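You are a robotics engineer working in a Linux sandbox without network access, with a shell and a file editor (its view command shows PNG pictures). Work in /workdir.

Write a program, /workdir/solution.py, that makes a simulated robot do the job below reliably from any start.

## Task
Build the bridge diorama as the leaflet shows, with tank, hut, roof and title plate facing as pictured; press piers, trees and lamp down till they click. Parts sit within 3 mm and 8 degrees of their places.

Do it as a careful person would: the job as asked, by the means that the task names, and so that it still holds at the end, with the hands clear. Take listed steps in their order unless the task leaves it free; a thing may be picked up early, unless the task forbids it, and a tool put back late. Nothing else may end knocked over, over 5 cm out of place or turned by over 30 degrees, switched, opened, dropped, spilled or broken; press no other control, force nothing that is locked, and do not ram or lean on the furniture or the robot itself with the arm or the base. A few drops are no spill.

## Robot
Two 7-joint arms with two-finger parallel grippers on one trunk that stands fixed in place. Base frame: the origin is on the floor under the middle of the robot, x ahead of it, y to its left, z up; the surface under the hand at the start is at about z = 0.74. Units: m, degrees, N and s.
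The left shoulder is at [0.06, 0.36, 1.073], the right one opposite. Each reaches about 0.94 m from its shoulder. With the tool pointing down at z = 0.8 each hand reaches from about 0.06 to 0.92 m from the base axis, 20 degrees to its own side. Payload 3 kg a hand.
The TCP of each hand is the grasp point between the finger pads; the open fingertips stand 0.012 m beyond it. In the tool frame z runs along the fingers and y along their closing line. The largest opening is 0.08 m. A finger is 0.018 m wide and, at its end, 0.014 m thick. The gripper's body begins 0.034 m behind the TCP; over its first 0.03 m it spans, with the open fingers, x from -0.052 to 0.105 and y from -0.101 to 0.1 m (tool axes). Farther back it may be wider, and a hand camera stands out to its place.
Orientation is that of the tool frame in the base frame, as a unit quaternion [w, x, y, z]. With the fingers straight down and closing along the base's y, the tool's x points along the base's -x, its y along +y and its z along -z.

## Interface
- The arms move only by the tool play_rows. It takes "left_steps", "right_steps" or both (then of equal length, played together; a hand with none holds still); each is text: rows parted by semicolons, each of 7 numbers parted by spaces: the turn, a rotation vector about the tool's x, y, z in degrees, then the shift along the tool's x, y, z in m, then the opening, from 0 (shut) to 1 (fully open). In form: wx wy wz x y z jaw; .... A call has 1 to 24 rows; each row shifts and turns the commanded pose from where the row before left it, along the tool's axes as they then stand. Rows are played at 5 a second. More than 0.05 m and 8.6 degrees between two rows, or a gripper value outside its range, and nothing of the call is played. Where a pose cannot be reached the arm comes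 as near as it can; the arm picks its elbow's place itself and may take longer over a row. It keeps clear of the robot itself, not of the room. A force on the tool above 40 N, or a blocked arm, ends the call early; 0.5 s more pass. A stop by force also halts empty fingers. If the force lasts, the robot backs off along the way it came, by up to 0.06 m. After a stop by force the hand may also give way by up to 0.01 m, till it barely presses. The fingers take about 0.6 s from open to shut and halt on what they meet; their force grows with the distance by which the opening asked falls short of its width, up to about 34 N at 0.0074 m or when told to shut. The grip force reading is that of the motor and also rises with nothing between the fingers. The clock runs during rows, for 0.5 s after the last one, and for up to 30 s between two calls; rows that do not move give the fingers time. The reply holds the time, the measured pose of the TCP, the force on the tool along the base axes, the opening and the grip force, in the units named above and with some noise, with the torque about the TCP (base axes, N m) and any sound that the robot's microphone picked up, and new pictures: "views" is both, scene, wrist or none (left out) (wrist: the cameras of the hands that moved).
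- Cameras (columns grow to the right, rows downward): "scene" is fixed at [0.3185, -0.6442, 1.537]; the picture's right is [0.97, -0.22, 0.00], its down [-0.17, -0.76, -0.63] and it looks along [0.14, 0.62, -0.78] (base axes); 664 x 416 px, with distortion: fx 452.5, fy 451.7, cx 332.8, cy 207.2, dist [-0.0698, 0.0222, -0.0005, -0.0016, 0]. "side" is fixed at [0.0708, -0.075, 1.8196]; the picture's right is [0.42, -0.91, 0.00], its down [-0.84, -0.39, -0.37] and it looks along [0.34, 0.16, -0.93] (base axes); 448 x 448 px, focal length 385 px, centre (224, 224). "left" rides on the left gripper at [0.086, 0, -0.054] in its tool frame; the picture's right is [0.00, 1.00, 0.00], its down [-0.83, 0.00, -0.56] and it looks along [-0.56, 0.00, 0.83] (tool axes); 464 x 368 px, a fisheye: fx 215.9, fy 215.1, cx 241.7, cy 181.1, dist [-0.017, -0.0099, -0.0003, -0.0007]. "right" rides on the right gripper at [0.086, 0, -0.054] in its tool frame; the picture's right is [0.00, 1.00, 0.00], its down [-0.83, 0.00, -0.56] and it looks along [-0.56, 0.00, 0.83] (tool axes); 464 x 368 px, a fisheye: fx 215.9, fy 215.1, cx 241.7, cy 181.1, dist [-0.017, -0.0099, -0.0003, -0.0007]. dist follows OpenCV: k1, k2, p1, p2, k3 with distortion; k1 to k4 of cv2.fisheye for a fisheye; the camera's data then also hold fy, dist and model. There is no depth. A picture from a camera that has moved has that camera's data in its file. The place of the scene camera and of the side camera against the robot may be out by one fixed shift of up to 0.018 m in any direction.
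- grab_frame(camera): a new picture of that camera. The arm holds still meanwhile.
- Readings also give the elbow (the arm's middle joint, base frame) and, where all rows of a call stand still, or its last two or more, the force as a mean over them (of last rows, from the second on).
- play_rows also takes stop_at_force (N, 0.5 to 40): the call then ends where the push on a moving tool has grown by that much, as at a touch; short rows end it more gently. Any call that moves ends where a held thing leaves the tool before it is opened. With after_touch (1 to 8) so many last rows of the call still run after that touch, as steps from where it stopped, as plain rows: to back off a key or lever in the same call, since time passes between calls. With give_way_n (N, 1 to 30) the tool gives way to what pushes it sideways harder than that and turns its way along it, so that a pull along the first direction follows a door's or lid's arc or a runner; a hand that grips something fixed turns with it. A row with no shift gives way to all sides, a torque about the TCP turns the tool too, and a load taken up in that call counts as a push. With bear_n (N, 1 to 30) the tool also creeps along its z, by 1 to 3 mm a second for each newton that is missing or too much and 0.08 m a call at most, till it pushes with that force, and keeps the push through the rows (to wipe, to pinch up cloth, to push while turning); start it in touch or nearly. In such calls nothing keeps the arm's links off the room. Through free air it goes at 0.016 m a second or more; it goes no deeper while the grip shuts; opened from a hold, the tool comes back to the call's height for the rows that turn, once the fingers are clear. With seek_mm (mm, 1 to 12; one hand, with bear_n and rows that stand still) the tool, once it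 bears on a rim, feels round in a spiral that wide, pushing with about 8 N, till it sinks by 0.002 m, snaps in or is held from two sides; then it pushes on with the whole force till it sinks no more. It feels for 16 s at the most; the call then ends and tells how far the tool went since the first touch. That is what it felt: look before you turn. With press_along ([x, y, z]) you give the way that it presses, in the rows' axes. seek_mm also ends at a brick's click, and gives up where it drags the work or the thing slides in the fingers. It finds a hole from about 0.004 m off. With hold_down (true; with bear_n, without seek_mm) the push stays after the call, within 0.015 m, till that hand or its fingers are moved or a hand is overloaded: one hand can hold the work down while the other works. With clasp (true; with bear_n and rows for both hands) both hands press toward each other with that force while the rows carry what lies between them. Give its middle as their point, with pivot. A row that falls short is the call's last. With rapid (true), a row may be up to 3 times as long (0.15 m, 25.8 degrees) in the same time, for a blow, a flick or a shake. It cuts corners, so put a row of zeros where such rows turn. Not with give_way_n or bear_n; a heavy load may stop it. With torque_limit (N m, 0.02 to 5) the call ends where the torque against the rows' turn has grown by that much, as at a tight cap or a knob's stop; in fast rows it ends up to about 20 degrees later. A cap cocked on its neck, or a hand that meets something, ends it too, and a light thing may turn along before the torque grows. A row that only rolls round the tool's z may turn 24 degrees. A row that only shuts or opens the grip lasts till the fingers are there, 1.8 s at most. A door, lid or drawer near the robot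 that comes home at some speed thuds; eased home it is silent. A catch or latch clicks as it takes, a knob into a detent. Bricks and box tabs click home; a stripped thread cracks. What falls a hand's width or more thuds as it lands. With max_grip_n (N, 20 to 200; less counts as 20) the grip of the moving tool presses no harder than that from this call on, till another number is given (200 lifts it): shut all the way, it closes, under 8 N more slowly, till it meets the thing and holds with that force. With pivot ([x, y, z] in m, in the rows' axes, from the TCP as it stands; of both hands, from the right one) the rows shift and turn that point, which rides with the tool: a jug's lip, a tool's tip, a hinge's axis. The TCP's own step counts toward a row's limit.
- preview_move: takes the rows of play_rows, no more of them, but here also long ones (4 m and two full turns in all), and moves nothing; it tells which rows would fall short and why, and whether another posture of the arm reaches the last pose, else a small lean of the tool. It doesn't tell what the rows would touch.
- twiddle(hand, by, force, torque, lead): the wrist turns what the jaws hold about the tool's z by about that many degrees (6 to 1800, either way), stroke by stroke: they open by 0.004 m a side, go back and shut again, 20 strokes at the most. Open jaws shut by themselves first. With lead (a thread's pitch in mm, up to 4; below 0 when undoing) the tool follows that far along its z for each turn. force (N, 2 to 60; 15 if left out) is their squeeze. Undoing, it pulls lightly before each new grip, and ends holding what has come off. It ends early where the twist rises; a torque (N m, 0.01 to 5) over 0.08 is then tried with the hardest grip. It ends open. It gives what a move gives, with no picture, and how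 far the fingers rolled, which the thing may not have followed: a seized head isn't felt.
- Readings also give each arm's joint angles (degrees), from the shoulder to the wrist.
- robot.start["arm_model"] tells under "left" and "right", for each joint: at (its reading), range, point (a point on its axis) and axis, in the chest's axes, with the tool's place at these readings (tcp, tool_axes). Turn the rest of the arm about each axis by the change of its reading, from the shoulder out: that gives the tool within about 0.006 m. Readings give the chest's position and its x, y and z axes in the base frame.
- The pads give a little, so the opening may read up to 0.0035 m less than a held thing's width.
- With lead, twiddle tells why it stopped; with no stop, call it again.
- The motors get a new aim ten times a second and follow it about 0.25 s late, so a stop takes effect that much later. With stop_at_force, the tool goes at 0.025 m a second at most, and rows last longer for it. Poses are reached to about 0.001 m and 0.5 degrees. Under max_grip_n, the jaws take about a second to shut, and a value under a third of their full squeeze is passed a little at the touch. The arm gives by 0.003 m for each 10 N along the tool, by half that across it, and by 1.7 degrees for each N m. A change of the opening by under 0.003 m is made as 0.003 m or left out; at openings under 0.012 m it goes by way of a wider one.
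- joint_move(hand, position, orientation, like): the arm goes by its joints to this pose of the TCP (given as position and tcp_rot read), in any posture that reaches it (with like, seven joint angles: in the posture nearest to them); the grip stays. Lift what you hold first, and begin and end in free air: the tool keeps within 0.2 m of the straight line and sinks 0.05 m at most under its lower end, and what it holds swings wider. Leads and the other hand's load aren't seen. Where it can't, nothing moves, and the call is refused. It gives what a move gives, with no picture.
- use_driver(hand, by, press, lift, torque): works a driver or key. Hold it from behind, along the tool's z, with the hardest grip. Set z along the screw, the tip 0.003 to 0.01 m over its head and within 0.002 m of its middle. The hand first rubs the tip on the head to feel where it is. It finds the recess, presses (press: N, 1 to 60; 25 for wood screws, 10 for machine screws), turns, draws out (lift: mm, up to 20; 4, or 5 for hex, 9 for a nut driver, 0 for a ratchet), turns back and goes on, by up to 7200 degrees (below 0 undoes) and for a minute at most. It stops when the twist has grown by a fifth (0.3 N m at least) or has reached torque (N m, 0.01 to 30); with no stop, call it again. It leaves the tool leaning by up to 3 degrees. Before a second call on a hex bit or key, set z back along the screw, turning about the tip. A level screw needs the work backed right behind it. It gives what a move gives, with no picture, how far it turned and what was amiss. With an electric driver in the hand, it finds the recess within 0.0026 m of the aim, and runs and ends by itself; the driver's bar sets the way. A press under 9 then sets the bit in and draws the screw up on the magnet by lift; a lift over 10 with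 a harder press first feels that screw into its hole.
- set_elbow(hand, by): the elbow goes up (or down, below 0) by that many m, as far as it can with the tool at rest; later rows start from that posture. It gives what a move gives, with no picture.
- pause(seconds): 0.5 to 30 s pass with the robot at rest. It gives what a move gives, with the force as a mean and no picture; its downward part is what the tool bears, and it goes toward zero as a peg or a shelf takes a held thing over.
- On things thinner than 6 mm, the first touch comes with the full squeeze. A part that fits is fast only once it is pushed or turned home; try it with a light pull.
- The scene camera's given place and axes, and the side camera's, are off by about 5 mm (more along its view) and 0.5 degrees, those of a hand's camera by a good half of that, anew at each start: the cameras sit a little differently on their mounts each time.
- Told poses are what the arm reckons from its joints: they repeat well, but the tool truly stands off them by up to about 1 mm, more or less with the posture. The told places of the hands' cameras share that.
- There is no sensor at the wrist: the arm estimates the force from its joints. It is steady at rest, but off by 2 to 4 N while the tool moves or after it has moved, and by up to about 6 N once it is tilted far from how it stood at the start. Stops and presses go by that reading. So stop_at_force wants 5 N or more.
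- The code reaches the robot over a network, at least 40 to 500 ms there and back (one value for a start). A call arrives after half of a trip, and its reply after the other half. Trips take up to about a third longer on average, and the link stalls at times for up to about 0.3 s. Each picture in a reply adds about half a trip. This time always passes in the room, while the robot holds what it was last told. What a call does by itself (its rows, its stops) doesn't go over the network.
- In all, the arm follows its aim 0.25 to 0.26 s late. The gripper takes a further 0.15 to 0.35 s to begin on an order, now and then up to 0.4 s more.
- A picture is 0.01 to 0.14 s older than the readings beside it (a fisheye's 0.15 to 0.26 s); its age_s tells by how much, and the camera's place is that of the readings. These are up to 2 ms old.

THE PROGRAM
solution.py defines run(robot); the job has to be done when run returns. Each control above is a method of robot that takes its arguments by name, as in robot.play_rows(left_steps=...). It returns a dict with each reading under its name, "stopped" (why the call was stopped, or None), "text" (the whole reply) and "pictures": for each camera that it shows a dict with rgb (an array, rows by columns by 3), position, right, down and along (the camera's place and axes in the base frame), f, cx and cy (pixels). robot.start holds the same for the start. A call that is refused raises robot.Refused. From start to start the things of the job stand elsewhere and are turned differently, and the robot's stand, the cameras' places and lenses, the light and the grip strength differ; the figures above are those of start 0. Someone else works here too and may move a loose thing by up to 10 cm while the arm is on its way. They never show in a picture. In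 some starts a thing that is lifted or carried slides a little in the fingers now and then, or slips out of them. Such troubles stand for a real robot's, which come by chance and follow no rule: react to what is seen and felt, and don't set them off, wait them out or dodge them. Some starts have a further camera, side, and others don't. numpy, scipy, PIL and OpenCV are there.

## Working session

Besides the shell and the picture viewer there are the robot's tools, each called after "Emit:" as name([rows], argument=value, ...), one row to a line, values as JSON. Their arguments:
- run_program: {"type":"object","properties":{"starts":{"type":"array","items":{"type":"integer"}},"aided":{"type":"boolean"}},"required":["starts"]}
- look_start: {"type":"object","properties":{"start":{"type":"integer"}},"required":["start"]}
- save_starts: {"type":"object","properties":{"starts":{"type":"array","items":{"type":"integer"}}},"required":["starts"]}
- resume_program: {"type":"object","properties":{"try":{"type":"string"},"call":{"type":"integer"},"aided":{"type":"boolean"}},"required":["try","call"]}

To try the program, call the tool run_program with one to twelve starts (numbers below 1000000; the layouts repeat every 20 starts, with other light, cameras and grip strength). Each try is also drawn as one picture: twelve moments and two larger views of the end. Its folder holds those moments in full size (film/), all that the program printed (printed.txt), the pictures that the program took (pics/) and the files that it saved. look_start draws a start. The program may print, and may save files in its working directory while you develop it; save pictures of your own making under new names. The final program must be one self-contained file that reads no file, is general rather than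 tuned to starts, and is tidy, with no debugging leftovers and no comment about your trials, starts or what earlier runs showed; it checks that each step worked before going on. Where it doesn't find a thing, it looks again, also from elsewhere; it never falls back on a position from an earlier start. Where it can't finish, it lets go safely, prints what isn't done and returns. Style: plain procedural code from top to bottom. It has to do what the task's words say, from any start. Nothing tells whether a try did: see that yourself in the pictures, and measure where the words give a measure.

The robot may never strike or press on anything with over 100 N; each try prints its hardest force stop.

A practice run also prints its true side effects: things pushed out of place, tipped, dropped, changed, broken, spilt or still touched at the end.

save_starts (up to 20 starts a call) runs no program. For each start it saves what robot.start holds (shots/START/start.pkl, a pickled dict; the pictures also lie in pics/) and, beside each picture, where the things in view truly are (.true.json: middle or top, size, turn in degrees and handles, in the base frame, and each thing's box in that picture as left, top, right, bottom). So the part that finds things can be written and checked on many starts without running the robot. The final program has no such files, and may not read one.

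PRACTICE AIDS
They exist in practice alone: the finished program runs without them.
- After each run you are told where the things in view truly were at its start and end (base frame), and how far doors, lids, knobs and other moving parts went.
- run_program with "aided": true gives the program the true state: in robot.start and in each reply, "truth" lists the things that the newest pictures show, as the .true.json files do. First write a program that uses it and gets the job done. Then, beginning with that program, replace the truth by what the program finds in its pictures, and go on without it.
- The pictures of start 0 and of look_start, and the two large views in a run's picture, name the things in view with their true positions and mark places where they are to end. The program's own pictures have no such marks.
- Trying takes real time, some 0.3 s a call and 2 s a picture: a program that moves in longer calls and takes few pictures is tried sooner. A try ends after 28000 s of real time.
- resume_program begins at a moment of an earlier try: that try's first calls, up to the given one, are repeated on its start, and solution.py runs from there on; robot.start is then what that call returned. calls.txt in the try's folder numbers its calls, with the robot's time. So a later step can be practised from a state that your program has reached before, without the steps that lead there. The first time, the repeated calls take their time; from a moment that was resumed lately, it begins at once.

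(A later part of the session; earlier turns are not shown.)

Emit:
run_program(starts=[3,8,13,14], aided=true)

```text
start 3: the program ran to its end; ended at 3166 s after 1739 calls; force stops 0; side effects: none; picture: runs/041_start3/film.png
truly, at the start (base frame, m): diorama base middle [0.388, 0.058, 0.765], turned -87.0 degrees; bridge truss middle [0.487, 0.381, 0.757], turned -79.0 degrees; bridge truss middle [0.639, 0.276, 0.757], turned -52.0 degrees; bridge deck middle [0.404, 0.338, 0.745], turned 91.0 degrees; guard hut middle [0.321, -0.178, 0.757], turned 87.0 degrees; hut roof middle [0.613, -0.327, 0.751], turned 159.0 degrees; title plate middle [0.241, -0.034, 0.749], turned 64.0 degrees; forest green model middle [0.455, -0.502, 0.757], turned -142.0 degrees; bridge pier middle [0.298, 0.498, 0.75], turned 26.0 degrees; model tree middle [0.372, -0.249, 0.753], turned 9.0 degrees; bridge pier middle [0.276, 0.349, 0.75], turned -128.0 degrees; model tree middle [0.347, -0.378, 0.753], turned 38.0 degrees; model street lamp middle [0.241, -0.143, 0.748], turned 119.0 degrees; blue retail carton middle [0.806, -0.353, 0.815], turned -92.0 degrees; blue retail carton middle [0.806, -0.35, 0.765], turned -88.0 degrees; diorama leaflet middle [0.673, -0.04, 0.873], turned -92.0 degrees
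truly, at the end (base frame, m): diorama base middle [0.388, 0.065, 0.765], turned -87.0 degrees; bridge truss middle [0.352, 0.063, 0.791], turned 94.0 degrees; bridge truss middle [0.663, 0.167, 0.743], turned 37.0 degrees; bridge deck middle [0.388, 0.065, 0.78], turned 94.0 degrees; guard hut middle [0.452, -0.052, 0.799], turned -86.0 degrees; hut roof middle [0.452, -0.052, 0.82], turned 93.0 degrees; title plate middle [0.316, 0.061, 0.763], turned -87.0 degrees; forest green model middle [0.389, 0.054, 0.798], turned -86.0 degrees; bridge pier middle [0.39, 0.025, 0.767], turned 93.0 degrees; model tree middle [0.325, 0.169, 0.822], turned -13.0 degrees; bridge pier middle [0.385, 0.105, 0.767], turned -87.0 degrees; model tree middle [0.438, 0.19, 0.822], turned -116.0 degrees; model street lamp middle [0.348, -0.04, 0.816], turned -118.0 degrees
truly, parts that move: green gift box lid flap turns from 90 (shut) to 0 (open) degrees: 0 at the start, 0 to 0 on the way, 0 at the end; green gift box right lid wing turns from 90 (shut) to 0 (open) degrees: 0 at the start, 0 to 0 on the way, 0 at the end; green gift box lid turns from 90 (shut) to 0 (open) degrees: 0 at the start, 0 to 0 on the way, 0 at the end
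Setback: the pier was let fall.
Setback: the pier was let fall.
Setback: the deck was let fall.
Setback: the tank was let fall.
Setback: the truss was let fall.
Setback: the truss has slipped out of the fingers.
Setback: the truss is not where it was.
Setback: the truss was let fall.
Setback: the plate was let fall.
Setback: the plate has slipped out of the fingers.
Setback: the hut was let fall.
Setback: the roof was let fall.
Setback: the lamp was let fall.
Setback: the tree was let fall.
Setback: the tree was let fall.
Setback: the fingers did not close on the truss.
Setback: the fingers did not close on the truss.
Setback: the truss is not where it was.
Setback: no hand can bring the truss to its place.
Setback: the fingers did not close on the truss.
Setback: the fingers did not close on the truss.
Setback: the truss is not where it was.
Setback: no hand can bring the truss to its place.
Setback: no hand can bring the truss to its place.
Setback: the truss is not where it was.
The diorama is built.

start 8: the program ran to its end; ended at 2086 s after 1169 calls; force stops 0; side effects: none; picture: runs/041_start8/film.png
truly, at the start (base frame, m): diorama base middle [0.529, 0.013, 0.765], turned -107.0 degrees; bridge truss middle [0.6, 0.402, 0.757], turned -82.0 degrees; bridge truss middle [0.721, 0.369, 0.757], turned -62.0 degrees; bridge deck middle [0.491, 0.441, 0.745], turned 87.0 degrees; guard hut middle [0.358, -0.071, 0.757], turned 161.0 degrees; hut roof middle [0.373, -0.215, 0.751], turned 101.0 degrees; title plate middle [0.556, -0.279, 0.749], turned 120.0 degrees; forest green model middle [0.493, -0.461, 0.757], turned 127.0 degrees; bridge pier middle [0.361, 0.29, 0.75], turned -167.0 degrees; model tree middle [0.67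, -0.383, 0.753], turned 67.0 degrees; bridge pier middle [0.379, 0.403, 0.75], turned -54.0 degrees; model tree middle [0.464, -0.287, 0.753], turned -121.0 degrees; model street lamp middle [0.636, -0.2, 0.748], turned -8.0 degrees; diorama leaflet middle [0.805, 0.037, 0.873], turned -85.0 degrees; yellow flock jar middle [0.886, 0.37, 0.776], turned -74.0 degrees; brown flock jar middle [0.898, 0.445, 0.776], turned -88.0 degrees
truly, at the end (base frame, m): diorama base middle [0.53, 0.012, 0.765], turned -107.0 degrees; bridge truss middle [0.495, 0.023, 0.791], turned -107.0 degrees; bridge truss middle [0.564, 0.002, 0.791], turned -107.0 degrees; bridge deck middle [0.53, 0.012, 0.78], turned -107.0 degrees; guard hut middle [0.549, -0.119, 0.799], turned 73.0 degrees; hut roof middle [0.549, -0.12, 0.82], turned 73.0 degrees; title plate middle [0.461, 0.034, 0.763], turned -107.0 degrees; forest green model middle [0.529, 0.005, 0.798], turned -107.0 degrees; bridge pier middle [0.541, 0.051, 0.767], turned -107.0 degrees; model tree middle [0.621, 0.112, 0.822], turned 55.0 degrees; bridge pier middle [0.518, -0.026, 0.767], turned -107.0 degrees; model tree middle [0.508, 0.132, 0.822], turned 9.0 degrees; model street lamp middle [0.455, -0.071, 0.816], turned -101.0 degrees
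truly, parts that move: green gift box lid flap turns from 90 (shut) to 0 (open) degrees: 0 at the start, 0 to 0 on the way, 0 at the end; green gift box right lid wing turns from 90 (shut) to 0 (open) degrees: 0 at the start, 0 to 0 on the way, 0 at the end; green gift box lid turns from 90 (shut) to 0 (open) degrees: 0 at the start, 0 to 0 on the way, 0 at the end
Setback: the pier was let fall.
Setback: the pier was let fall.
Setback: the deck was let fall.
Setback: the tank was let fall.
Setback: the truss was let fall.
Setback: the truss was let fall.
Setback: the plate was let fall.
Setback: the hut was let fall.
Setback: the roof was let fall.
Setback: the lamp was let fall.
Setback: the tree was let fall.
Setback: the tree was let fall.
The diorama is built.

start 13: the program ran to its end; ended at 2133 s after 1278 calls; force stops 0; side effects: none; picture: runs/041_start13/film.png
truly, at the start (base frame, m): diorama base middle [0.448, 0.222, 0.765], turned -107.0 degrees; bridge truss middle [0.48, 0.522, 0.757], turned -93.0 degrees; bridge truss middle [0.526, 0.503, 0.757], turned -104.0 degrees; bridge deck middle [0.407, 0.523, 0.745], turned -94.0 degrees; guard hut middle [0.238, 0.186, 0.757], turned -180.0 degrees; hut roof middle [0.36, -0.072, 0.751], turned -41.0 degrees; title plate middle [0.393, -0.168, 0.749], turned 167.0 degrees; forest green model middle [0.446, -0.313, 0.757], turned 145.0 degrees; bridge pier middle [0.257, 0.348, 0.75], turned -43.0 degrees; model tree middle [0.242, -0.117, 0.753], turned -116.0 degrees; bridge pier middle [0.305, 0.465, 0.75], turned -23.0 degrees; model tree middle [0.657, -0.12, 0.753], turned -159.0 degrees; model street lamp middle [0.488, -0.048, 0.748], turned -100.0 degrees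; blue retail carton middle [0.806, -0.203, 0.815], turned -92.0 degrees; blue retail carton middle [0.806, -0.2, 0.765], turned -88.0 degrees; diorama leaflet middle [0.72, 0.247, 0.873], turned -89.0 degrees
truly, at the end (base frame, m): diorama base middle [0.447, 0.223, 0.765], turned -107.0 degrees; bridge truss middle [0.482, 0.213, 0.791], turned 73.0 degrees; bridge truss middle [0.413, 0.233, 0.791], turned 73.0 degrees; bridge deck middle [0.447, 0.223, 0.78], turned -106.0 degrees; guard hut middle [0.467, 0.092, 0.799], turned -107.0 degrees; hut roof middle [0.467, 0.092, 0.82], turned -107.0 degrees; title plate middle [0.378, 0.244, 0.763], turned -107.0 degrees; forest green model middle [0.446, 0.215, 0.798], turned -107.0 degrees; bridge pier middle [0.459, 0.262, 0.767], turned 73.0 degrees; model tree middle [0.425, 0.343, 0.822], turned 103.0 degrees; bridge pier middle [0.435, 0.185, 0.767], turned 73.0 degrees; model tree middle [0.538, 0.323, 0.822], turned 60.0 degrees; model street lamp middle [0.373, 0.139, 0.816], turned 174.0 degrees
truly, parts that move: green gift box lid flap turns from 90 (shut) to 0 (open) degrees: 0 at the start, 0 to 0 on the way, 0 at the end; green gift box lid turns from 90 (shut) to 0 (open) degrees: 0 at the start, 0 to 0 on the way, 0 at the end; green gift box right lid wing turns from 90 (shut) to 0 (open) degrees: 0 at the start, 0 to 0 on the way, 0 at the end
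Setback: the pier was let fall.
Setback: the pier was let fall.
Setback: the deck was let fall.
Setback: the tank was let fall.
Setback: the truss was let fall.
Setback: the fingers did not close on the truss.
Setback: the truss has slipped out of the fingers.
Setback: the truss is not where it was.
Setback: the truss has slipped out of the fingers.
Setback: the plate was let fall.
Setback: the plate has slipped out of the fingers.
Setback: the hut was let fall.
Setback: the roof was let fall.
Setback: the lamp was let fall.
Setback: the tree was let fall.
Setback: the tree was let fall.
Setback: the tree has slipped out of the fingers.
The diorama is built.

start 14: the program ran to its end; ended at 3203 s after 1953 calls; force stops 0; side effects: dio tree1 on the floor; picture: runs/041_start14/film.png
truly, at the start (base frame, m): diorama base middle [0.486, 0.006, 0.765], turned -89.0 degrees; bridge truss middle [0.53, 0.339, 0.757], turned -102.0 degrees; bridge truss middle [0.606, 0.328, 0.757], turned -80.0 degrees; bridge deck middle [0.445, 0.322, 0.745], turned -77.0 degrees; guard hut middle [0.321, 0.023, 0.757], turned -179.0 degrees; hut roof middle [0.484, -0.234, 0.751], turned 125.0 degrees; title plate middle [0.329, -0.196, 0.749], turned 120.0 degrees; forest green model middle [0.363, -0.468, 0.757], turned -22.0 degrees; bridge pier middle [0.343, 0.421, 0.75], turned 144.0 degrees; model tree middle [0.632, -0.425, 0.753], turned -91.0 degrees; bridge pier middle [0.323, 0.207, 0.75], turned -80.0 degrees; model tree middle [0.32, -0.299, 0.753], turned 4.0 degrees; model street lamp middle [0.489, -0.319, 0.748], turned 121.0 degrees; diorama leaflet middle [0.781, 0.046, 0.873], turned -80.0 degrees; yellow flock jar middle [0.836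, 0.32, 0.776], turned -74.0 degrees; brown flock jar middle [0.848, 0.395, 0.776], turned -88.0 degrees
truly, at the end (base frame, m): diorama base middle [0.486, 0.006, 0.765], turned -89.0 degrees; bridge truss middle [0.451, 0.005, 0.791], turned -89.0 degrees; bridge truss middle [0.522, 0.007, 0.791], turned 92.0 degrees; bridge deck middle [0.486, 0.005, 0.78], turned -89.0 degrees; guard hut middle [0.547, -0.113, 0.799], turned -89.0 degrees; hut roof middle [0.547, -0.113, 0.82], turned -89.0 degrees; title plate middle [0.414, 0.004, 0.763], turned -89.0 degrees; forest green model middle [0.485, -0.003, 0.798], turned -89.0 degrees; bridge pier middle [0.487, -0.034, 0.767], turned 91.0 degrees; model tree middle [0.541, 0.129, 0.822], turned -149.0 degrees; bridge pier middle [0.485, 0.046, 0.767], turned 91.0 degrees; model tree middle [0.38, 0.471, 0.014], turned 166.0 degrees; model street lamp middle [0.443, -0.098, 0.816], turned 151.0 degrees
truly, parts that move: green gift box lid flap turns from 90 (shut) to 0 (open) degrees: 0 at the start, 0 to 0 on the way, 0 at the end; green gift box left lid wing turns from 90 (shut) to 0 (open) degrees: 0 at the start, 0 to 0 on the way, 0 at the end; green gift box lid turns from 90 (shut) to 0 (open) degrees: 0 at the start, 0 to 0 on the way, 0 at the end
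Setback: the pier was let fall.
Setback: the pier has slipped out of the fingers.
Setback: the pier was let fall.
Setback: the fingers met something beside the deck.
Setback: the deck has slipped out of the fingers.
Setback: the deck was let fall.
Setback: the tank was let fall.
Setback: the truss was let fall.
Setback: the truss has slipped out of the fingers.
Setback: the right arm has no free way.
Setback: the right arm has no free way.
Setback: the right arm has no free way.
Setback: the fingers did not close on the truss.
Setback: the truss was let fall.
Setback: the truss does not sit right.
Setback: the plate was let fall.
Setback: the hut was let fall.
Setback: the hut has slipped out of the fingers.
Setback: the roof was let fall.
Setback: the lamp was let fall.
Setback: the tree was let fall.
Setback: a tree is not to be seen.
Setback: a tree is not to be seen.
Setback: a tree is not to be seen.
Setback: a tree is not to be seen.
Setback: a tree is not to be seen.
Setback: a tree is not to be seen.
Setback: a tree is not to be seen.
Setback: a tree is not to be seen.
Setback: a tree is not to be seen.
Setback: the tree was let fall.
The diorama is built.
```

```bash
cd /workdir; grep -v "    base" runs/041_start8/log.txt | awk '/PLAN hut/{f=1} f' | sed 's/\(w[0-9]*\.[0-9]\)[0-9]*/\1/g' | cut -c1-200 | awk '/PLAN roof/{exit} 1'; grep "SITS" runs/041_start8/log.txt | tail -12 | cut -c1-200; echo; grep "SITS\|SEATED tank" runs/041_start3/log.txt | cut -c1-200
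```

```text
[639 1156s p107] PLAN hut cpu 0.8: insert r 0.2 w36 tilt0 at [358.7 -70.7] gcost 0.0 sag 0 > r 0.2 w36 tilt0 at [ 549.  -119.4]
[646 1178s p108]   spot hut True cpu 2.9 est-true [-0.1  0.5  0. ] yaw -179.6 tilt 0.0/0
[646 1178s p108]   facing False est-true [-0.1  0.5  0. ] yaw 90.4 tilt 0.0/0
[649 1184s p109]   facing True est-true [-0.1  0.6  0. ] yaw 0.4 tilt 0.0/0
[649 1184s p109]   pick False gap 48.3
[649 1184s p109] PLAN hut cpu 0.8: insert r 0.2 w36 tilt0 at [357.9 -70.5] gcost 0.0 sag 0 > r 0.2 w36 tilt0 at [ 549.  -119.4]
[654 1193s p110]   spot hut True cpu 1.8 est-true [ 0.7 -0.1  0. ] yaw 0.1 tilt 0.0/0
[657 1201s p110]     shut right gap 35.8
[658 1202s p110]   pick True gap 35.8
[661 1208s p110]     shut right gap 0.0
[661 1208s p110] DROPPED hut
Setback: the hut was let fall.
[675 1225s p114]   facing False est-true [ 0.2  0.3 -0. ] yaw -0.0 tilt 0.0/0
[678 1243s p115]   facing True est-true [-0.1  0.3  0. ] yaw 179.6 tilt 0.0/0
[678 1243s p115]   examined hut True cpu 21 at [430.1 -76.9] est-true [-0.1  0.3  0. ] yaw 179.6 tilt 0.0/0
[678 1243s p115] PLAN hut cpu 0.6: insert r 0.2 w36 tilt0 at [312.9   3.2] gcost 0.0 sag 0 > r 0.2 w36 tilt0 at [ 549.  -119.4]
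[684 1260s p116]   spot hut True cpu 0.2 est-true [-0.1  0.5  0. ] yaw 179.7 tilt 0.0/0
[687 1266s p116]     shut right gap 35.8
[688 1268s p116]   pick True gap 35.8
[692 1272s p117]   load gap 35.8 slid [0.1 0.4 0.1] est-true [ 0.3  1.  -0. ] yaw 179.8 tilt 0.2/0
[695 1278s p118]   load gap 35.8 slid [ 0.1  0.5 -0. ] est-true [ 0.3  0.9 -0.1] yaw 179.7 tilt 0.1/0
[697 1282s p118]     TAP hut height 0.1 F [-0.1  0.2  0.3] TRUE off base-axes [0.4 0.8 0. ] tap-axes [-0.4 -0.8] yaw 0.0 tilt 0
[701 1287s p119]   facing False est-true [-0.2  0.8 -0. ] yaw 89.8 tilt 0.0/0
[701 1287s p119]   SEATED hut True TRUE on base [120.4  57.7] foot 42.0 mid 59.0 yaw -180.0 tilt 0
[297 532s p55]   SITS deck True est-true [-0.1  0.3 -0.7] yaw -0.4 tilt 0.0/0 TRUE on base [0.7 1.2] foot 34.0 mid 40.0 yaw 0.0 tilt 0
[1168 2069s p203]   SITS roof True est-true [-0.   0.8  0.6] yaw -0.3 tilt 0.0/0 TRUE on base [120.7  56.8] foot 69.0 mid 80.0 yaw -180.0 tilt 0
[1168 2069s p203]   SITS plate True est-true [ 0.5 -0.3  0.2] yaw -0.3 tilt 0.0/0 TRUE on base [ -0.9 -72.4] foot 14.0 mid 23.0 yaw 0.0 tilt 0
[1168 2069s p203]   SITS truss True est-true [ 0.9  0.  -0.1] yaw -0.3 tilt 0.0/0 TRUE on base [ -0.3 -36.7] foot 34.0 mid 51.0 yaw 0.0 tilt 0
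[1168 2069s p203]   SITS truss True est-true [ 0.6 -0.4 -0.1] yaw -0.3 tilt 0.0/0 TRUE on base [-0.4 35.4] foot 34.0 mid 51.0 yaw 0.0 tilt 0
[1168 2069s p203]   SITS tank True est-true [-0.9  0.4  0.1] yaw -0.3 tilt 0.0/0 TRUE on base [7.  1.1] foot 42.0 mid 58.0 yaw 0.0 tilt 0

[405 728s p69]   SITS deck True est-true [-1.   1.  -0.7] yaw -0.2 tilt 0.0/0 TRUE on base [0.1 1. ] foot 34.0 mid 40.0 yaw -180.0 tilt 0
[458 817s p79]   SEATED tank True TRUE on base [8.  0.6] foot 42.0 mid 58.0 yaw 0.0 tilt 0
[1359 2434s p221]   SITS roof True est-true [ 0.4 -0.1  0.6] yaw 0.4 tilt 0.0/0 TRUE on base [120.2  57.8] foot 69.0 mid 80.0 yaw -180.0 tilt 0
[1359 2434s p221]   SITS plate True est-true [ 0.5 -1.   0.2] yaw 0.4 tilt 0.0/0 TRUE on base [  0.2 -72.1] foot 14.0 mid 23.0 yaw 0.0 tilt 0
[1359 2434s p221]   SITS truss True est-true [ 0.4 -0.8 -0.1] yaw -0.6 tilt 0.0/0 TRUE on base [  0.1 -36.1] foot 34.0 mid 51.0 yaw -179.0 tilt 0
[1359 2434s p221]   SITS truss False est-true [-56.7  -4.5  38.9] yaw 0.4 tilt 0.0/57 TRUE on base [-1.1 93.2] foot 0.0 mid 12.0 yaw 0.0 tilt 57
[1368 2455s p224]   SITS truss False est-true [-56.8  -4.5  38.9] yaw 0.4 tilt 0.0/57 TRUE on base [-1.1 93.2] foot 0.0 mid 12.0 yaw 0.0 tilt 57
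[1368 2455s p224]   SITS tank True est-true [-0.3  3.1  0.1] yaw -0.6 tilt 0.0/0 TRUE on base [11.   0.4] foot 42.0 mid 58.0 yaw 1.0 tilt 0
[1738 3152s p315]   SITS roof True est-true [0.6 0.2 0.6] yaw 0.5 tilt 0.0/0 TRUE on base [120.2  57.8] foot 69.0 mid 80.0 yaw -180.0 tilt 0
[1738 3152s p315]   SITS plate True est-true [ 0.6 -0.8  0.2] yaw 0.5 tilt 0.0/0 TRUE on base [  0.2 -72.1] foot 14.0 mid 23.0 yaw 0.0 tilt 0
[1738 3152s p315]   SITS truss True est-true [ 0.5 -0.6 -0.1] yaw -0.5 tilt 0.0/0 TRUE on base [  0.1 -36.1] foot 34.0 mid 51.0 yaw -179.0 tilt 0
[1738 3152s p315]   SITS tank True est-true [-0.1  3.2  0.1] yaw -0.5 tilt 0.0/0 TRUE on base [11.   0.4] foot 42.0 mid 58.0 yaw 1.0 tilt 0
```

```bash
cd /workdir && cat mk.sh && wc -l src/* && ls tmp | tail -30 && ls
```

```text
#!/bin/bash
cd /workdir
case "$1" in final) cat src/*.py;; drops) cat src/*.py dev/debug.py dev/drops.py;; *) cat src/*.py dev/debug.py;; esac > solution.py
python3 -m py_compile solution.py && python3 -m pyflakes solution.py 2>/dev/null | head
    28 src/00_head.py
   124 src/10_geometry.py
   124 src/20_models.py
    99 src/30_camera.py
   100 src/32_fit.py
   374 src/34_find.py
   287 src/40_arm.py
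   274 src/45_look.py
   366 src/50_plan.py
   238 src/60_handle.py
   149 src/70_job.py
  2163 total
t9.py
t90.py
t91.py
t92.py
t93.py
v.py
v2.py
var.py
votes0.pkl
votes1.pkl
world0.pkl
world1.pkl
world10.pkl
world11.pkl
world12.pkl
world13.pkl
world14.pkl
world15.pkl
world16.pkl
world17.pkl
world18.pkl
world19.pkl
world2.pkl
world3.pkl
world4.pkl
world5.pkl
world6.pkl
world7.pkl
world8.pkl
world9.pkl
__pycache__
dev
mk.sh
mont.py
pics
runs
shots
solution.py
src
src_bak1
src_bak2
src_bak3
src_bak4
src_bak5
src_bak6
src_bak7
start0
tmp
tools_truth.py
```

```bash
cd /workdir && cat src/00_head.py src/45_look.py
```

```text
"""Builds the bridge diorama with two arms and their hand cameras."""
import math
from itertools import product
from types import SimpleNamespace as Record

import cv2
import numpy as np
from scipy import ndimage
from scipy.sparse.csgraph import dijkstra
from scipy.spatial import ConvexHull, cKDTree
from scipy.spatial.transform import Rotation

MM = 0.001
FAR = 9.0
TABLE = 0.74
WORK_REACH = 1.02
# The table runs on to the right: the work keeps left of the first y, and the arms left of the second.
WORK_RIGHT, ARMS_RIGHT = -0.5, -0.8
HANDS = ("left", "right")
SIDE = {"left": 1, "right": -1}
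DOWN = np.diag([-1.0, 1.0, -1.0, 1.0])

world = Record()
arms = {}


class Trouble(Exception):
    """A step did not go as planned."""

# ---------------------------------------------------------------- looking

SWEEP_HEIGHT = 1.06
SWEEP = [(0.42, 0.42, 30), (0.7, 0.42, 10), (0.7, 0.1, 10), (0.42, 0.1, 30)]
# Bearing, slants and distance of the views by which the cameras are calibrated.
BASE_VIEWS = [(60, (15, 26, 35), 0.25), (120, (35, 45), 0.17), (160, (15, 26, 35), 0.25),
              (200, (35, 45), 0.15), (240, (15, 26, 35), 0.25), (300, (26, 40), 0.2)]
# Qualities of a fit at which a thing counts as seen.
SEEN_FROM_AFAR, SEEN_FROM_NEAR, SEEN_WELL = 0.34, 0.38, 0.58


def snapshot(hand):
    play(hand, [np.zeros(6)])
    view = make_view(hand, world.robot.grab_frame(camera=hand)["pictures"][hand])
    load = arms[hand].load
    if load:
        load.pose = view.tool @ inv(load.held)
    return view


def look_from(hands, poses):
    """A picture from the easiest of these tool poses, or None if none can be reached."""
    tree, choices = cKDTree(obstacles()), []
    for hand in hands if poses else []:
        q, cost = postures(hand, poses)
        cost = cost + 0.5 * np.abs(q - arms[hand].q).max(1) + 1.5 * arms[hand].parked
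        free = np.isfinite(cost) & (arm_clearance(hand, q, tree, True) > 0.015)
        choices += [(cost[i], hand, q[i], poses[i]) for i in np.flatnonzero(free)]
    for _, hand, q, pose in sorted(choices, key=lambda choice: choice[0])[:4]:
        if route(hand, q):
            travel(hand, q, pose)
            return snapshot(hand)
    return None


def look_at(point, bearings, slants, distance, hands=HANDS):
    """A picture of a point from one of these bearings and slants, past the leaflet."""
    poses = []
    for bearing, slant, tilt in product(bearings, slants, (26, 40)):
        axes = turn("z", bearing + 180) @ turn("y", tilt - slant) @ DOWN
        toward_eye = apply(turn("z", bearing) @ turn("y", slant), (0, 0, 1))
        line = apply(inv(world.leaflet.pose), point + np.outer(np.linspace(0, distance, 12), toward_eye))
        if outside(SHAPES["leaflet"], line).min() > 0.01:
            poses.append(frame(point + distance * toward_eye - apply(axes, arms["left"].mount[:3, 3])) @ axes)
    return look_from(hands, poses)


def sweep(offset=0):
    """Pictures of the whole table from above, by both hands."""
    views = [look_from([hand], [frame((x - offset, (y + offset) * SIDE[hand], SWEEP_HEIGHT + extra))
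                                @ turn("y", pitch) @ DOWN for extra in (0, 0.05)])
             for hand in HANDS for x, y, pitch in SWEEP]
    return [view for view in views if view]


def find(kind, views, *where):
    """Adds a thing of this kind to the known ones if the views show one that is not known yet."""
    thing = Record(kind=kind, name=len(world.things), hand=None, seat=None, lost=False, examined=False,
                   misses=0, handled=False, clicked=False, tumbled=False, sure=False)
    ranked = search(thing, views, *where)
    if ranked and ranked[0][0] > SEEN_FROM_AFAR * (0.75 if kind == "truss" else 1):
        thing.pose = ranked[0][1]
        world.things.append(thing)
        return thing
    return None


def look_for(kind, views):
    """Finds one more part of a kind, if need be by closer pictures of its likeliest places."""
    part = find(kind, views)
    for place in [] if part else likely_places(Record(kind=kind, name=None), views)[:3]:
        part = part or find(kind, all_round(place, [], 3, 0.24), place, 0.1)
    return part


def calibrate_on_base(views):
    """Adds near views of the base and calibrates the cameras on them; False if the base was moved meanwhile."""
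    base = world.base
    near = [look_at(middle_of(base), (bearing - 20, bearing, bearing + 20), slants, distance, [hand])
            for hand, (bearing, slants, distance) in product(HANDS[::-1], BASE_VIEWS)]
    near = [view for view in near if view]
    views += near
    calibrate(base, views)
    base.pose = rank(base, both_ways(base.pose), near)[0][1]
    calibrate(base, views)
    fits = [rank(base, [base.pose], [view])[0] for view in near]
    return all(quality > SEEN_FROM_AFAR and apart(pose, base.pose)[0] < 4 for quality, pose in fits)


def survey():
    """Finds the table, the base, the leaflet and the parts, and calibrates the cameras on the base."""
    world.back, world.left, world.base, world.leaflet = 1.3, 0.64, None, None
    world.clutter = level_grid(0.55, 1.3, ARMS_RIGHT, 0.8, 0.02, SWEEP_HEIGHT - 0.055).reshape(-1, 3)
    for hand in HANDS:
        glide(hand, frame((0, 0, max(0, SWEEP_HEIGHT - arms[hand].aim[2, 3]))) @ arms[hand].aim)
    views, offsets = [], [0, -0.1, 0.08]
    while offsets and not world.leaflet:
        views += sweep(offsets.pop(0))
        balance_white(views)
        measure_table(views)
        world.base = world.base or find("base", views)
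        world.leaflet = world.base and find("leaflet", views, middle_of(world.base), 0.55)
    if not world.leaflet:
        raise Trouble("the base and its leaflet are not to be seen")
    map_clutter(views)
    for tries_left in (2, 1, 0):
        if calibrate_on_base(views) or not tries_left:
            break
        for arm in arms.values():
            arm.mount = arm.told_mount
        views = sweep()
        world.base.pose = next((pose for _, pose in search(world.base, views)), world.base.pose)
        map_clutter(views)
    missing = sorted((kind for kind, *_ in STEPS), key=list(LOOKS).index)
    while True:
        missing = [kind for kind in missing if not find(kind, views)]
        if not missing or not offsets:
            break
        views += sweep(offsets.pop(0))
    for kind in missing:
        look_for(kind, views)
    map_clutter(views)


def place_base(pose):
    """Gives the base a pose; what sits on it goes along."""
    world.base.pose = pose
    for part in world.things:
        if part.seat is not None:
            part.pose = pose @ part.seat


def follow_base(views):
    """Fits the base afresh, as the arm sees it from here; if one view alone shows it moved, it counts as lost."""
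    base, before = world.base, world.base.pose
    quality, pose = rank(base, [before], views)[0]
    if quality < SEEN_WELL:
        rivals = [found for _, found in search(base, views, middle_of(base))[:1]]
        rivals += [before @ shift(*axis * step) for axis in np.eye(2) for step in range(-42, 43, 12)]
        for rival in rivals:
            place_base(min(both_ways(rival), key=lambda way: apart(way, before)[1]))
            rival_quality, rival = rank(base, [base.pose], views)[0]
            if rival_quality > quality + 0.04:
                quality, pose = rival_quality, rival
    seen, moved = quality > SEEN_FROM_AFAR, max(apart(before, pose)) > 8
    base.lost = not seen or (moved and len(views) == 1)
    place_base(pose if seen else before)
    if moved or not seen:
        for part in loose_parts():
            part.lost = part.lost or (not part.hand and room_round(part, part.pose) < 5 * MM)
        raise Trouble("the base has been moved")


def spot_again(part, views):
    """Finds a part at its last place or, unless that was examined, near by; tells whether the views show it."""
    def merit(fit):
        return fit[0] - 0.004 * min(10, mismatch(part.kind, fit[1], part.pose))

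    quality, pose = max(rank(part, nudged(part.pose), views), key=merit)
    skin = SHAPES[part.kind].skin
    last_place = cKDTree(apply(pose, skin))
    for _, rival in [] if part.examined else search(part, views, middle_of(part), 0.16)[:3]:
        overlaps = last_place.query(apply(rival, skin))[0].min() < 3 * MM
        if mismatch(part.kind, rival, pose) > 5 and (overlaps or quality < SEEN_FROM_NEAR + 0.1):
            quality, pose = max([(quality, pose)] + rank(part, nudged(rival), views), key=merit)
    if quality > SEEN_FROM_NEAR:
        part.sure = part.sure and mismatch(part.kind, pose, part.pose) < 10
        part.pose = pose
    return quality > SEEN_FROM_NEAR


def check_neighbours(part, view):
    """Follows the base and the loose parts near by that are no longer where they were."""
    if in_sight(world.base, view) > 0.4 and agreement(world.base, [view]) < 0.5:
        follow_base([view])
    for thing in loose_parts():
        if (thing is not part and not thing.lost and np.linalg.norm(middle_of(thing) - view.tool[:3, 3]) < 0.22
                and in_sight(thing, view) > 0.8 and agreement(thing, [view]) < 0.4):
            spot_again(thing, [view])


def look_round(point, views, slants, distance):
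    """Adds a picture of a point from a side that the views have not had yet."""
    taken = [unit((camera(view)[:3, 3] - point)[:2]) for view in views]
    bearings = [bearing for bearing in range(0, 360, 20)
                if all(side @ turn("z", bearing)[:2, 0] < 0.5 for side in taken)]
    view = look_at(point, bearings, slants, distance)
    views += [view] if view else []
    return view


def all_round(point, views, count, distance):
    """The views, filled up to a number with pictures of a point from other sides."""
    while len(views) < count and look_round(point, views, (30, 42), distance):
        pass
    return views


def make_sure(part, views):
    """Adds views of a part from more sides until it is clear which way it faces."""
    near = views[:1]
    while not part.sure and not settle_facing(part, views) and len(near) < 4:
        if not look_round(middle_of(part), near, (50, 60), 0.16):
            break
        views.append(near[-1])
    part.sure = True


def examine(part, point):
    """Looks at a place from several sides; tells whether the part lies there, in whatever way."""
    point = np.r_[point[:2], TABLE + 0.01]
    views = all_round(point, [], 4, 0.24)
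    views += all_round(point, [], 3 - len(views), 0.33)
    if len(views) < 2:
        return False
    found = [(quality + FLAT_BONUS, pose) for quality, pose in search(part, views, point, 0.2)[:1]]
    found += search_fallen(part, views, point)
    found = [entry for entry in found if over_table(apply(entry[1], SHAPES[part.kind].middle))]
    quality, pose = max(found, key=lambda entry: entry[0], default=(0, None))
    if quality > SEEN_FROM_NEAR:
        part.pose, part.lost, part.examined = pose, False, True
        part.sure, part.tumbled = False, part.kind in TUMBLES
        make_sure(part, views)
    return quality > SEEN_FROM_NEAR


def hunt(part):
    """Looks for a part that is not where it was: there, on the base, then over the whole table."""
    if not (examine(part, middle_of(part)) or examine(part, middle_of(world.base))
            or any(examine(part, place) for place in likely_places(part, sweep())[:4])):
        raise Trouble(f"a {part.kind} is not to be seen")


def look_over():
    """Pictures of the diorama from all sides."""
    views = all_round(middle_of(world.base), [], 4, 0.24)
    follow_base(views)
    return views


def clearly_turned(part, views):
    """Whether the views show a part clearly facing another way than it should."""
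    guess = Record(**vars(part))
    return settle_facing(guess, views) and mismatch(part.kind, guess.pose, part.pose) > 45


def sits_right(part, views):
    """Measures whether a part is at its seat and faces as it should."""
    as_seated = rank(part, [part.pose], views, IN_SEAT)[0][0]
    quality, pose = rank(part, nudged(part.pose), views, ANY_WAY)[0]
    middle = frame(SHAPES[part.kind].middle)
    distance, angle = apart(part.pose @ middle, pose @ middle)
    elsewhere = quality > as_seated + 0.04 and (distance > 2.3 or angle > 6)
    return as_seated > 0.3 and not elsewhere and not clearly_turned(part, views)


def inspect(part, views):
    """Judges a fitted part by near pictures from several sides; one that does not sit right counts as lost."""
    follow_base(all_round(middle_of(part), views, 3, 0.18))
    if not sits_right(part, views):
        part.seat, part.lost = None, True
    return not part.lost


def is_seated(part, hand, doubtful):
    """Checks a part that a hand has just left: by one picture, and in doubt from more sides."""
    views = [snapshot(hand)]
    follow_base(views)
    quality, pose = rank(part, nudged(part.pose), views)[0]
    if (not doubtful and quality > SEEN_FROM_NEAR and mismatch(part.kind, pose, part.pose) < 1.5
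            and not clearly_turned(part, views)):
        return True
    return inspect(part, views)
```

```bash
cd /workdir && cat src/70_job.py src/60_handle.py
```

```text
# ---------------------------------------------------------------- the job

MOST_MOVES, MOST_SETBACKS = 30, 10
# A fit to pictures that show next to nothing of a thing fails with a numerical error.
SETBACKS = (Trouble, ValueError, IndexError)


def next_part(kind, seat):
    """The part to work on for a seat: one that is under way, else the nearest; looks for it if need be."""
    loose = [part for part in loose_parts() if part.kind == kind]
    loose = loose or [part for part in [look_for(kind, sweep())] if part]
    if not loose:
        raise Trouble(f"a {kind} is not to be seen")
    goal = (world.base.pose @ seat)[:3, 3]
    return min(loose, key=lambda part: (not part.hand, not part.handled, math.dist(middle_of(part), goal)))


def make_room(part, seat):
    """Helps a part that cannot go on: puts it down, looks at it anew or clears a loose part out of its way."""
    skin = SHAPES[part.kind].skin
    needed = cKDTree(np.r_[apply(part.pose, skin), apply(world.base.pose @ seat, skin)])
    room, name = min([(needed.query(apply(thing.pose, SHAPES[thing.kind].skin))[0].min(), thing.name)
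                      for thing in loose_parts() if thing is not part], default=(FAR, None))
    if part.hand:
        advance(part, None)
    elif not part.examined or room > 0.04:
        part.lost = True
        raise Trouble(f"no hand can bring the {part.kind} to its place")
    elif world.things[name].lost:
        hunt(world.things[name])
    else:
        advance(world.things[name], None)


def advance(part, seat):
    """Makes a part's next move toward its seat or, without a seat, out of the way."""
    part.handled = True
    if world.base.lost:
        look_over()
    if part.lost:
        hunt(part)
    if not part.hand:
        unclutter(part)
    ending, pick_up, put = plan_move(part, None if seat is None else world.base.pose @ seat)
    if not ending and seat is None:
        part.lost = not (part.hand or part.examined)
        raise Trouble(f"no hand can move the {part.kind} aside")
    if not ending:
        make_room(part, seat)
    elif ending == "drag":
        drag(part, pick_up, put)
    elif not part.hand and not pick(part, pick_up):
        part.misses += 1
        part.lost = part.misses % 3 == 0
    elif ending == "insert":
        insert(part, seat, put)
    elif ending == "pass":
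        hand_over(part, put)
    else:
        lay(part, put, any_way=ending == "aside")


def fill_seat(kind, seat):
    """Moves a part, in as many moves as it takes, until it sits at a seat; returns it if it does."""
    setbacks, part = 0, None
    for _ in range(MOST_MOVES):
        world.doubt = max(0, setbacks - 1)
        try:
            part = next_part(kind, seat)
            held = next((thing for thing in loose_parts() if thing.hand), part)
            advance(held, seat if held is part else None)
        except SETBACKS as trouble:
            recover(trouble)
            setbacks += 1
        if part and part.seat is not None:
            return part
        if setbacks == MOST_SETBACKS:
            break
    return None


def clear_surroundings():
    """Moves those parts to free places that the growing diorama would box in."""
    world.doubt = 0
    for part in loose_parts():
        for _ in range(4):
            try:
                if not (part.hand or gets_boxed_in(part)):
                    break
                advance(part, None)
            except SETBACKS as trouble:
                recover(trouble)


def check_work(fitted):
    """Looks the diorama over and strikes off the parts that do not sit right."""
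    views = look_over()
    for number, part in reversed(list(enumerate(fitted))):
        proven = part.clicked or (part.kind in BEARING and fitted[number + 1])
        if not (proven or sits_right(part, views) or inspect(part, [])):
            fitted[number] = None


def build(fitted):
    """Goes through the leaflet's steps, looks the work over and does again what is amiss."""
    for _ in range(3):
        for number, (kind, *place) in enumerate(STEPS):
            if kind in TALL and not fitted[number]:
                clear_surroundings()
            fitted[number] = fitted[number] or fill_seat(kind, shift(*place))
            if not fitted[number]:
                return
        try:
            check_work(fitted)
            if all(fitted):
                return
        except SETBACKS as trouble:
            recover(trouble)


def clear_hands():
    """Puts down what a hand still holds and folds both arms away."""
    for hand in HANDS:
        part = arms[hand].load
        put = part and set_aside(part, ways_to_pick(part, [], []))[2]
        if put:
            lay(part, put, any_way=True)
    for hand in HANDS:
        park(hand)


def run(robot):
    set_up(robot)
    fitted = [None] * len(STEPS)
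    try:
        survey()
        build(fitted)
    except SETBACKS as trouble:
        print(f"Stopped: {trouble}.")
    for _ in range(3):
        try:
            clear_hands()
            break
        except SETBACKS as trouble:
            recover(trouble)
    undone = [kind for part, (kind, *_) in zip(fitted, STEPS) if not part]
    undone += [f"the click of a {part.kind}" for part in fitted if part and part.kind in CLICKING and not part.clicked]
    print("Not done: " + ", ".join(undone) if undone else "The diorama is built.")

# ---------------------------------------------------------------- handling

NEAR = 14
MOST_PUSH = 35
# A part that stops higher than this (mm) over its seat stands on a rim.
ENTERED = {"pier": 3.2, "tree": 4, "lamp": 4, "tank": 1.9}
# Where to try a part next (mm), along the camera's line of sight and across it.
TAPS = sorted(product(np.arange(-2, 3) * 0.9, repeat=2), key=lambda tap: math.hypot(tap[0], 1.2 * tap[1]))[:15]


def gap(hand):
    return world.reading[hand + "_finger_gap"] / MM


def push(hand):
    return world.reading[hand + "_contact_force"][2]


def check_grip(part):
    if gap(part.hand) < 1:
        raise Trouble(f"the {part.kind} is not in the fingers")


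def distrust_grasp(part):
    """Makes a held part go by way of the table, where it is looked at and taken afresh."""
    part.grasp, part.askew = Record(**vars(part.grasp)), True


def has_turned(part):
    return abs(gap(part.hand) - part.span) > 2.5


def let_go(part):
    hand = part.hand
    part.pose = tool_pose(hand) @ inv(part.held)
    part.hand = arms[hand].load = None
    set_jaws(hand, part.grasp.opening)


def close_on(part, hand, grasp, tool):
    """Takes the open fingers the last way to a part and shuts them on it."""
    glide(hand, tool @ shift(z=-STRAIGHT), rest=0)
    if glide(hand, tool, stop_at_force=12) and apart(tool_pose(hand), tool)[0] > 2:
        part.lost = not part.hand
        raise Trouble(f"the fingers met something beside the {part.kind}")
    set_jaws(hand, 0)
    if not max(1, (grasp.width - 5) * grasp.final) < gap(hand) < grasp.width + 4:
        set_jaws(hand, grasp.opening)
        part.lost = not part.hand
        raise Trouble(f"the fingers did not close on the {part.kind}")


def take_up(part, hand, grasp):
    part.hand, part.grasp, part.held, part.span = hand, grasp, grasp.pose, gap(hand)
    part.examined = part.askew = False
    arms[hand].load = part


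def pick(part, visit):
    """Finds a part afresh from above it and lifts it; False if it lies too differently for this visit."""
    hand, grasp = visit.hand, visit.grasp
    travel(hand, *visit.behind)
    set_jaws(hand, grasp.opening)
    views = [snapshot(hand)]
    check_neighbours(part, views[0])
    if not spot_again(part, views):
        part.lost = True
        raise Trouble(f"the {part.kind} is not where it was")
    make_sure(part, views)
    pose = nearest_variant(part.kind, part.pose, visit.pose)
    tool = pose @ grasp.pose
    way_in = -np.outer(WAY[WAY <= STRAIGHT], tool[:3, 2]) * MM
    if len(views) > 1 or max(apart(pose, visit.pose)) > 8 or hand_room(tool, grasp, obstacles(part), way_in) < 0:
        return False
    close_on(part, hand, grasp, tool)
    take_up(part, hand, grasp)
    if glide(hand, shift(z=STRAIGHT) @ tool, pose @ inv(visit.pose) @ visit.above[1]):
        raise Trouble(f"the {part.kind} is caught")
    check_grip(part)
    return True


def look_at_load(part):
    """A picture by which the held part's place in the fingers is measured; it may have slid far down."""
    part.held = part.grasp.pose
    view = snapshot(part.hand)
    check_grip(part)
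    level = unit(np.cross(view.tool[:3, 1], (0, 0, 1)))
    axes = np.array([level, np.cross((0, 0, 1), level), (0, 0, 1)]).T
    quality, pose = rank(part, [part.pose], [view], IN_FINGERS, axes)[0]
    slid_quality, slid = rank(part, [shift(z=-depth) @ part.pose for depth in (5, 9, 13)], [view], IN_FINGERS, axes)[0]
    part.pose = slid if slid_quality > quality + 0.07 else pose
    part.held = inv(part.pose) @ view.tool
    return view


def withdraw(part):
    """Lets a part go and takes the hand away along its fingers."""
    hand = part.hand
    let_go(part)
    glide(hand, arms[hand].aim @ shift(z=-STRAIGHT), arms[hand].aim @ shift(z=-HOVER))


def lay(part, visit, any_way=False):
    """Puts the held part down on the table; if any way will do, it has to be looked at afterwards."""
    hand = visit.hand
    travel(hand, *visit.above)
    check_neighbours(part, look_at_load(part))
    any_way = any_way or part.askew or has_turned(part)
    if not visits(part, [visit.pose], [(hand, visit.grasp)]) or room_round(part, visit.pose) < 3 * MM:
        raise Trouble(f"the place for the {part.kind} is no longer free")
    tool = visit.pose @ part.held
    glide(hand, shift(z=STRAIGHT) @ tool, rest=0)
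    touched = glide(hand, shift(z=4) @ tool, rest=0, stop_at_force=10)
    if touched and not any_way and apart(tool_pose(hand), tool)[0] > 12:
        world.clutter = np.r_[world.clutter, apply(visit.pose, SHAPES[part.kind].skin)]
        raise Trouble(f"something is in the {part.kind}'s way")
    if not (touched and any_way):
        glide(hand, shift(z=-1.5 if visit.pose[2, 2] > 0.99 else -0.7) @ tool, step=0.002, stop_at_force=8)
    withdraw(part)
    part.pose, part.lost, part.sure = visit.pose, any_way, not part.tumbled


def drag(part, start, end):
    """Sets the shut fingertips lightly on a part and draws it along; it has to be looked at afterwards."""
    hand, tool = start.hand, start.pose @ start.grasp.pose
    travel(hand, *start.above)
    set_jaws(hand, 0)
    part.lost = True
    if not glide(hand, shift(z=10) @ tool, rest=0, stop_at_force=10):
        glide(hand, shift(z=-4) @ tool, step=0.002, stop_at_force=6)
        pressed = shift(z=-1.5) @ tool_pose(hand)
        glide(hand, pressed)
        glide(hand, end.pose @ inv(start.pose) @ pressed, step=0.003, rest=3, stop_at_force=15)
        part.pose = end.pose
    glide(hand, shift(z=HOVER) @ arms[hand].aim)


def hand_over(part, visit):
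    """Passes the held part to the other hand."""
    giver, taker, opening = visit.hand, visit.taker, part.grasp.opening
    travel(giver, *visit.above)
    look_at_load(part)
    arms[taker.hand].parked = False
    set_jaws(taker.hand, taker.grasp.opening)
    follow_route(taker.hand, *taker.behind)
    check_grip(part)
    close_on(part, taker.hand, taker.grasp, part.pose @ taker.grasp.pose)
    arms[giver].load = None
    take_up(part, taker.hand, taker.grasp)
    set_jaws(giver, opening)
    glide(giver, arms[giver].aim @ shift(z=-STRAIGHT), arms[giver].aim @ shift(z=-PARTED))
    check_grip(part)


def line_up(part, seat, tap=(0, 0)):
    """Holds a part just over its seat, as one picture shows the two."""
    view = look_at_load(part)
    follow_base([view])
    across = unit(view.tool[:3, 1] * (1, 1, 0))
    aside = frame((tap[0] * np.cross(across, (0, 0, 1)) + tap[1] * across + (0, 0, NEAR)) * MM)
    tool = aside @ world.base.pose @ seat @ part.held
    if has_turned(part) or glide(part.hand, tool @ inv(view.tool) @ arms[part.hand].aim, stop_at_force=10):
        distrust_grasp(part)
        raise Trouble(f"the {part.kind} is askew in the fingers, or something is in its way")


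def height_over(part, seat):
    return (inv(world.base.pose @ seat) @ tool_pose(part.hand) @ inv(part.held))[2, 3] / MM


def press(hand, unloaded):
    """Presses down harder and harder until there is a click; tells whether there was."""
    for _ in range(9):
        if "snap" in world.heard or push(hand) - unloaded > MOST_PUSH - 2:
            break
        glide(hand, shift(z=-min(2.5, (MOST_PUSH - push(hand) + unloaded) / 2.6)) @ arms[hand].aim, rest=2)
    return "snap" in world.heard


def press_on_top(part, hand):
    """Presses a seated part down with the shut fingertips; tells whether it clicks."""
    top = apply(part.pose, (0, 0, 20 * MM if part.kind == "pier" else SHAPES[part.kind].vertices[:, 2].max()))
    tool = frame(top, arms[hand].aim[:3, :3]) @ shift(z=-12)
    set_jaws(hand, 0)
    glide(hand, shift(z=NEAR) @ tool)
    unloaded = push(hand)
    glide(hand, shift(z=-3) @ tool, step=0.002, stop_at_force=8)
    clicked = press(hand, unloaded)
    glide(hand, shift(z=HOVER - 20) @ tool)
    return clicked


def insert(part, seat, visit):
    """Lowers the held part into its seat by light taps, presses it home if it is to click, and checks it."""
    hand = visit.hand
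    travel(hand, *visit.above)
    seat = nearest_variant(part.kind, seat, inv(world.base.pose) @ visit.pose)
    line_up(part, seat)
    for tap in TAPS:
        line_up(part, seat, tap)
        world.heard, unloaded, over = "", push(hand), arms[hand].aim
        glide(hand, shift(z=-NEAR - 5) @ over, step=0.002, stop_at_force=8)
        if height_over(part, seat) < ENTERED.get(part.kind, 2.2) or "snap" in world.heard:
            break
        glide(hand, over)
    else:
        distrust_grasp(part)
        raise Trouble(f"the {part.kind} does not go into its place")
    part.clicked = part.kind in CLICKING and press(hand, unloaded)
    if push(hand) - unloaded > 6:
        glide(hand, shift(z=(push(hand) - unloaded - 4) / 2.6) @ arms[hand].aim)
    withdraw(part)
    part.seat, part.pose = seat, world.base.pose @ seat
    if part.kind in CLICKING and not part.clicked:
        part.clicked = press_on_top(part, hand)
    if not part.clicked and not is_seated(part, hand, doubtful=tap not in TAPS[:3]):
        raise Trouble(f"the {part.kind} does not sit right")


def recover(trouble):
    """Brings the working hand up into free air, and notes a part that it has lost."""
    print(f"Setback: {trouble}.")
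    for hand in sorted(HANDS, key=lambda hand: bool(arms[hand].load)):
        arm, part = arms[hand], arms[hand].load
        if part:
            arm.load = None
            play(hand, [np.zeros(6)] * 3)
            arm.load = part
            if gap(hand) < 1:
                let_go(part)
                part.pose, part.lost = resting(part.kind, frame(axes=part.pose[:3, :3]), *middle_of(part)[:2]), True
        if not arm.parked and not arm.load and not arms[other(hand)].parked:
            glide(hand, arm.aim @ shift(z=-HOVER))
        if not arm.parked and arm.aim[2, 3] < TABLE + 0.11:
            back = shift(z=STRAIGHT) @ arm.aim if arm.load else arm.aim @ shift(z=-STRAIGHT)
            glide(hand, back, shift(z=HOVER - STRAIGHT) @ back)
```

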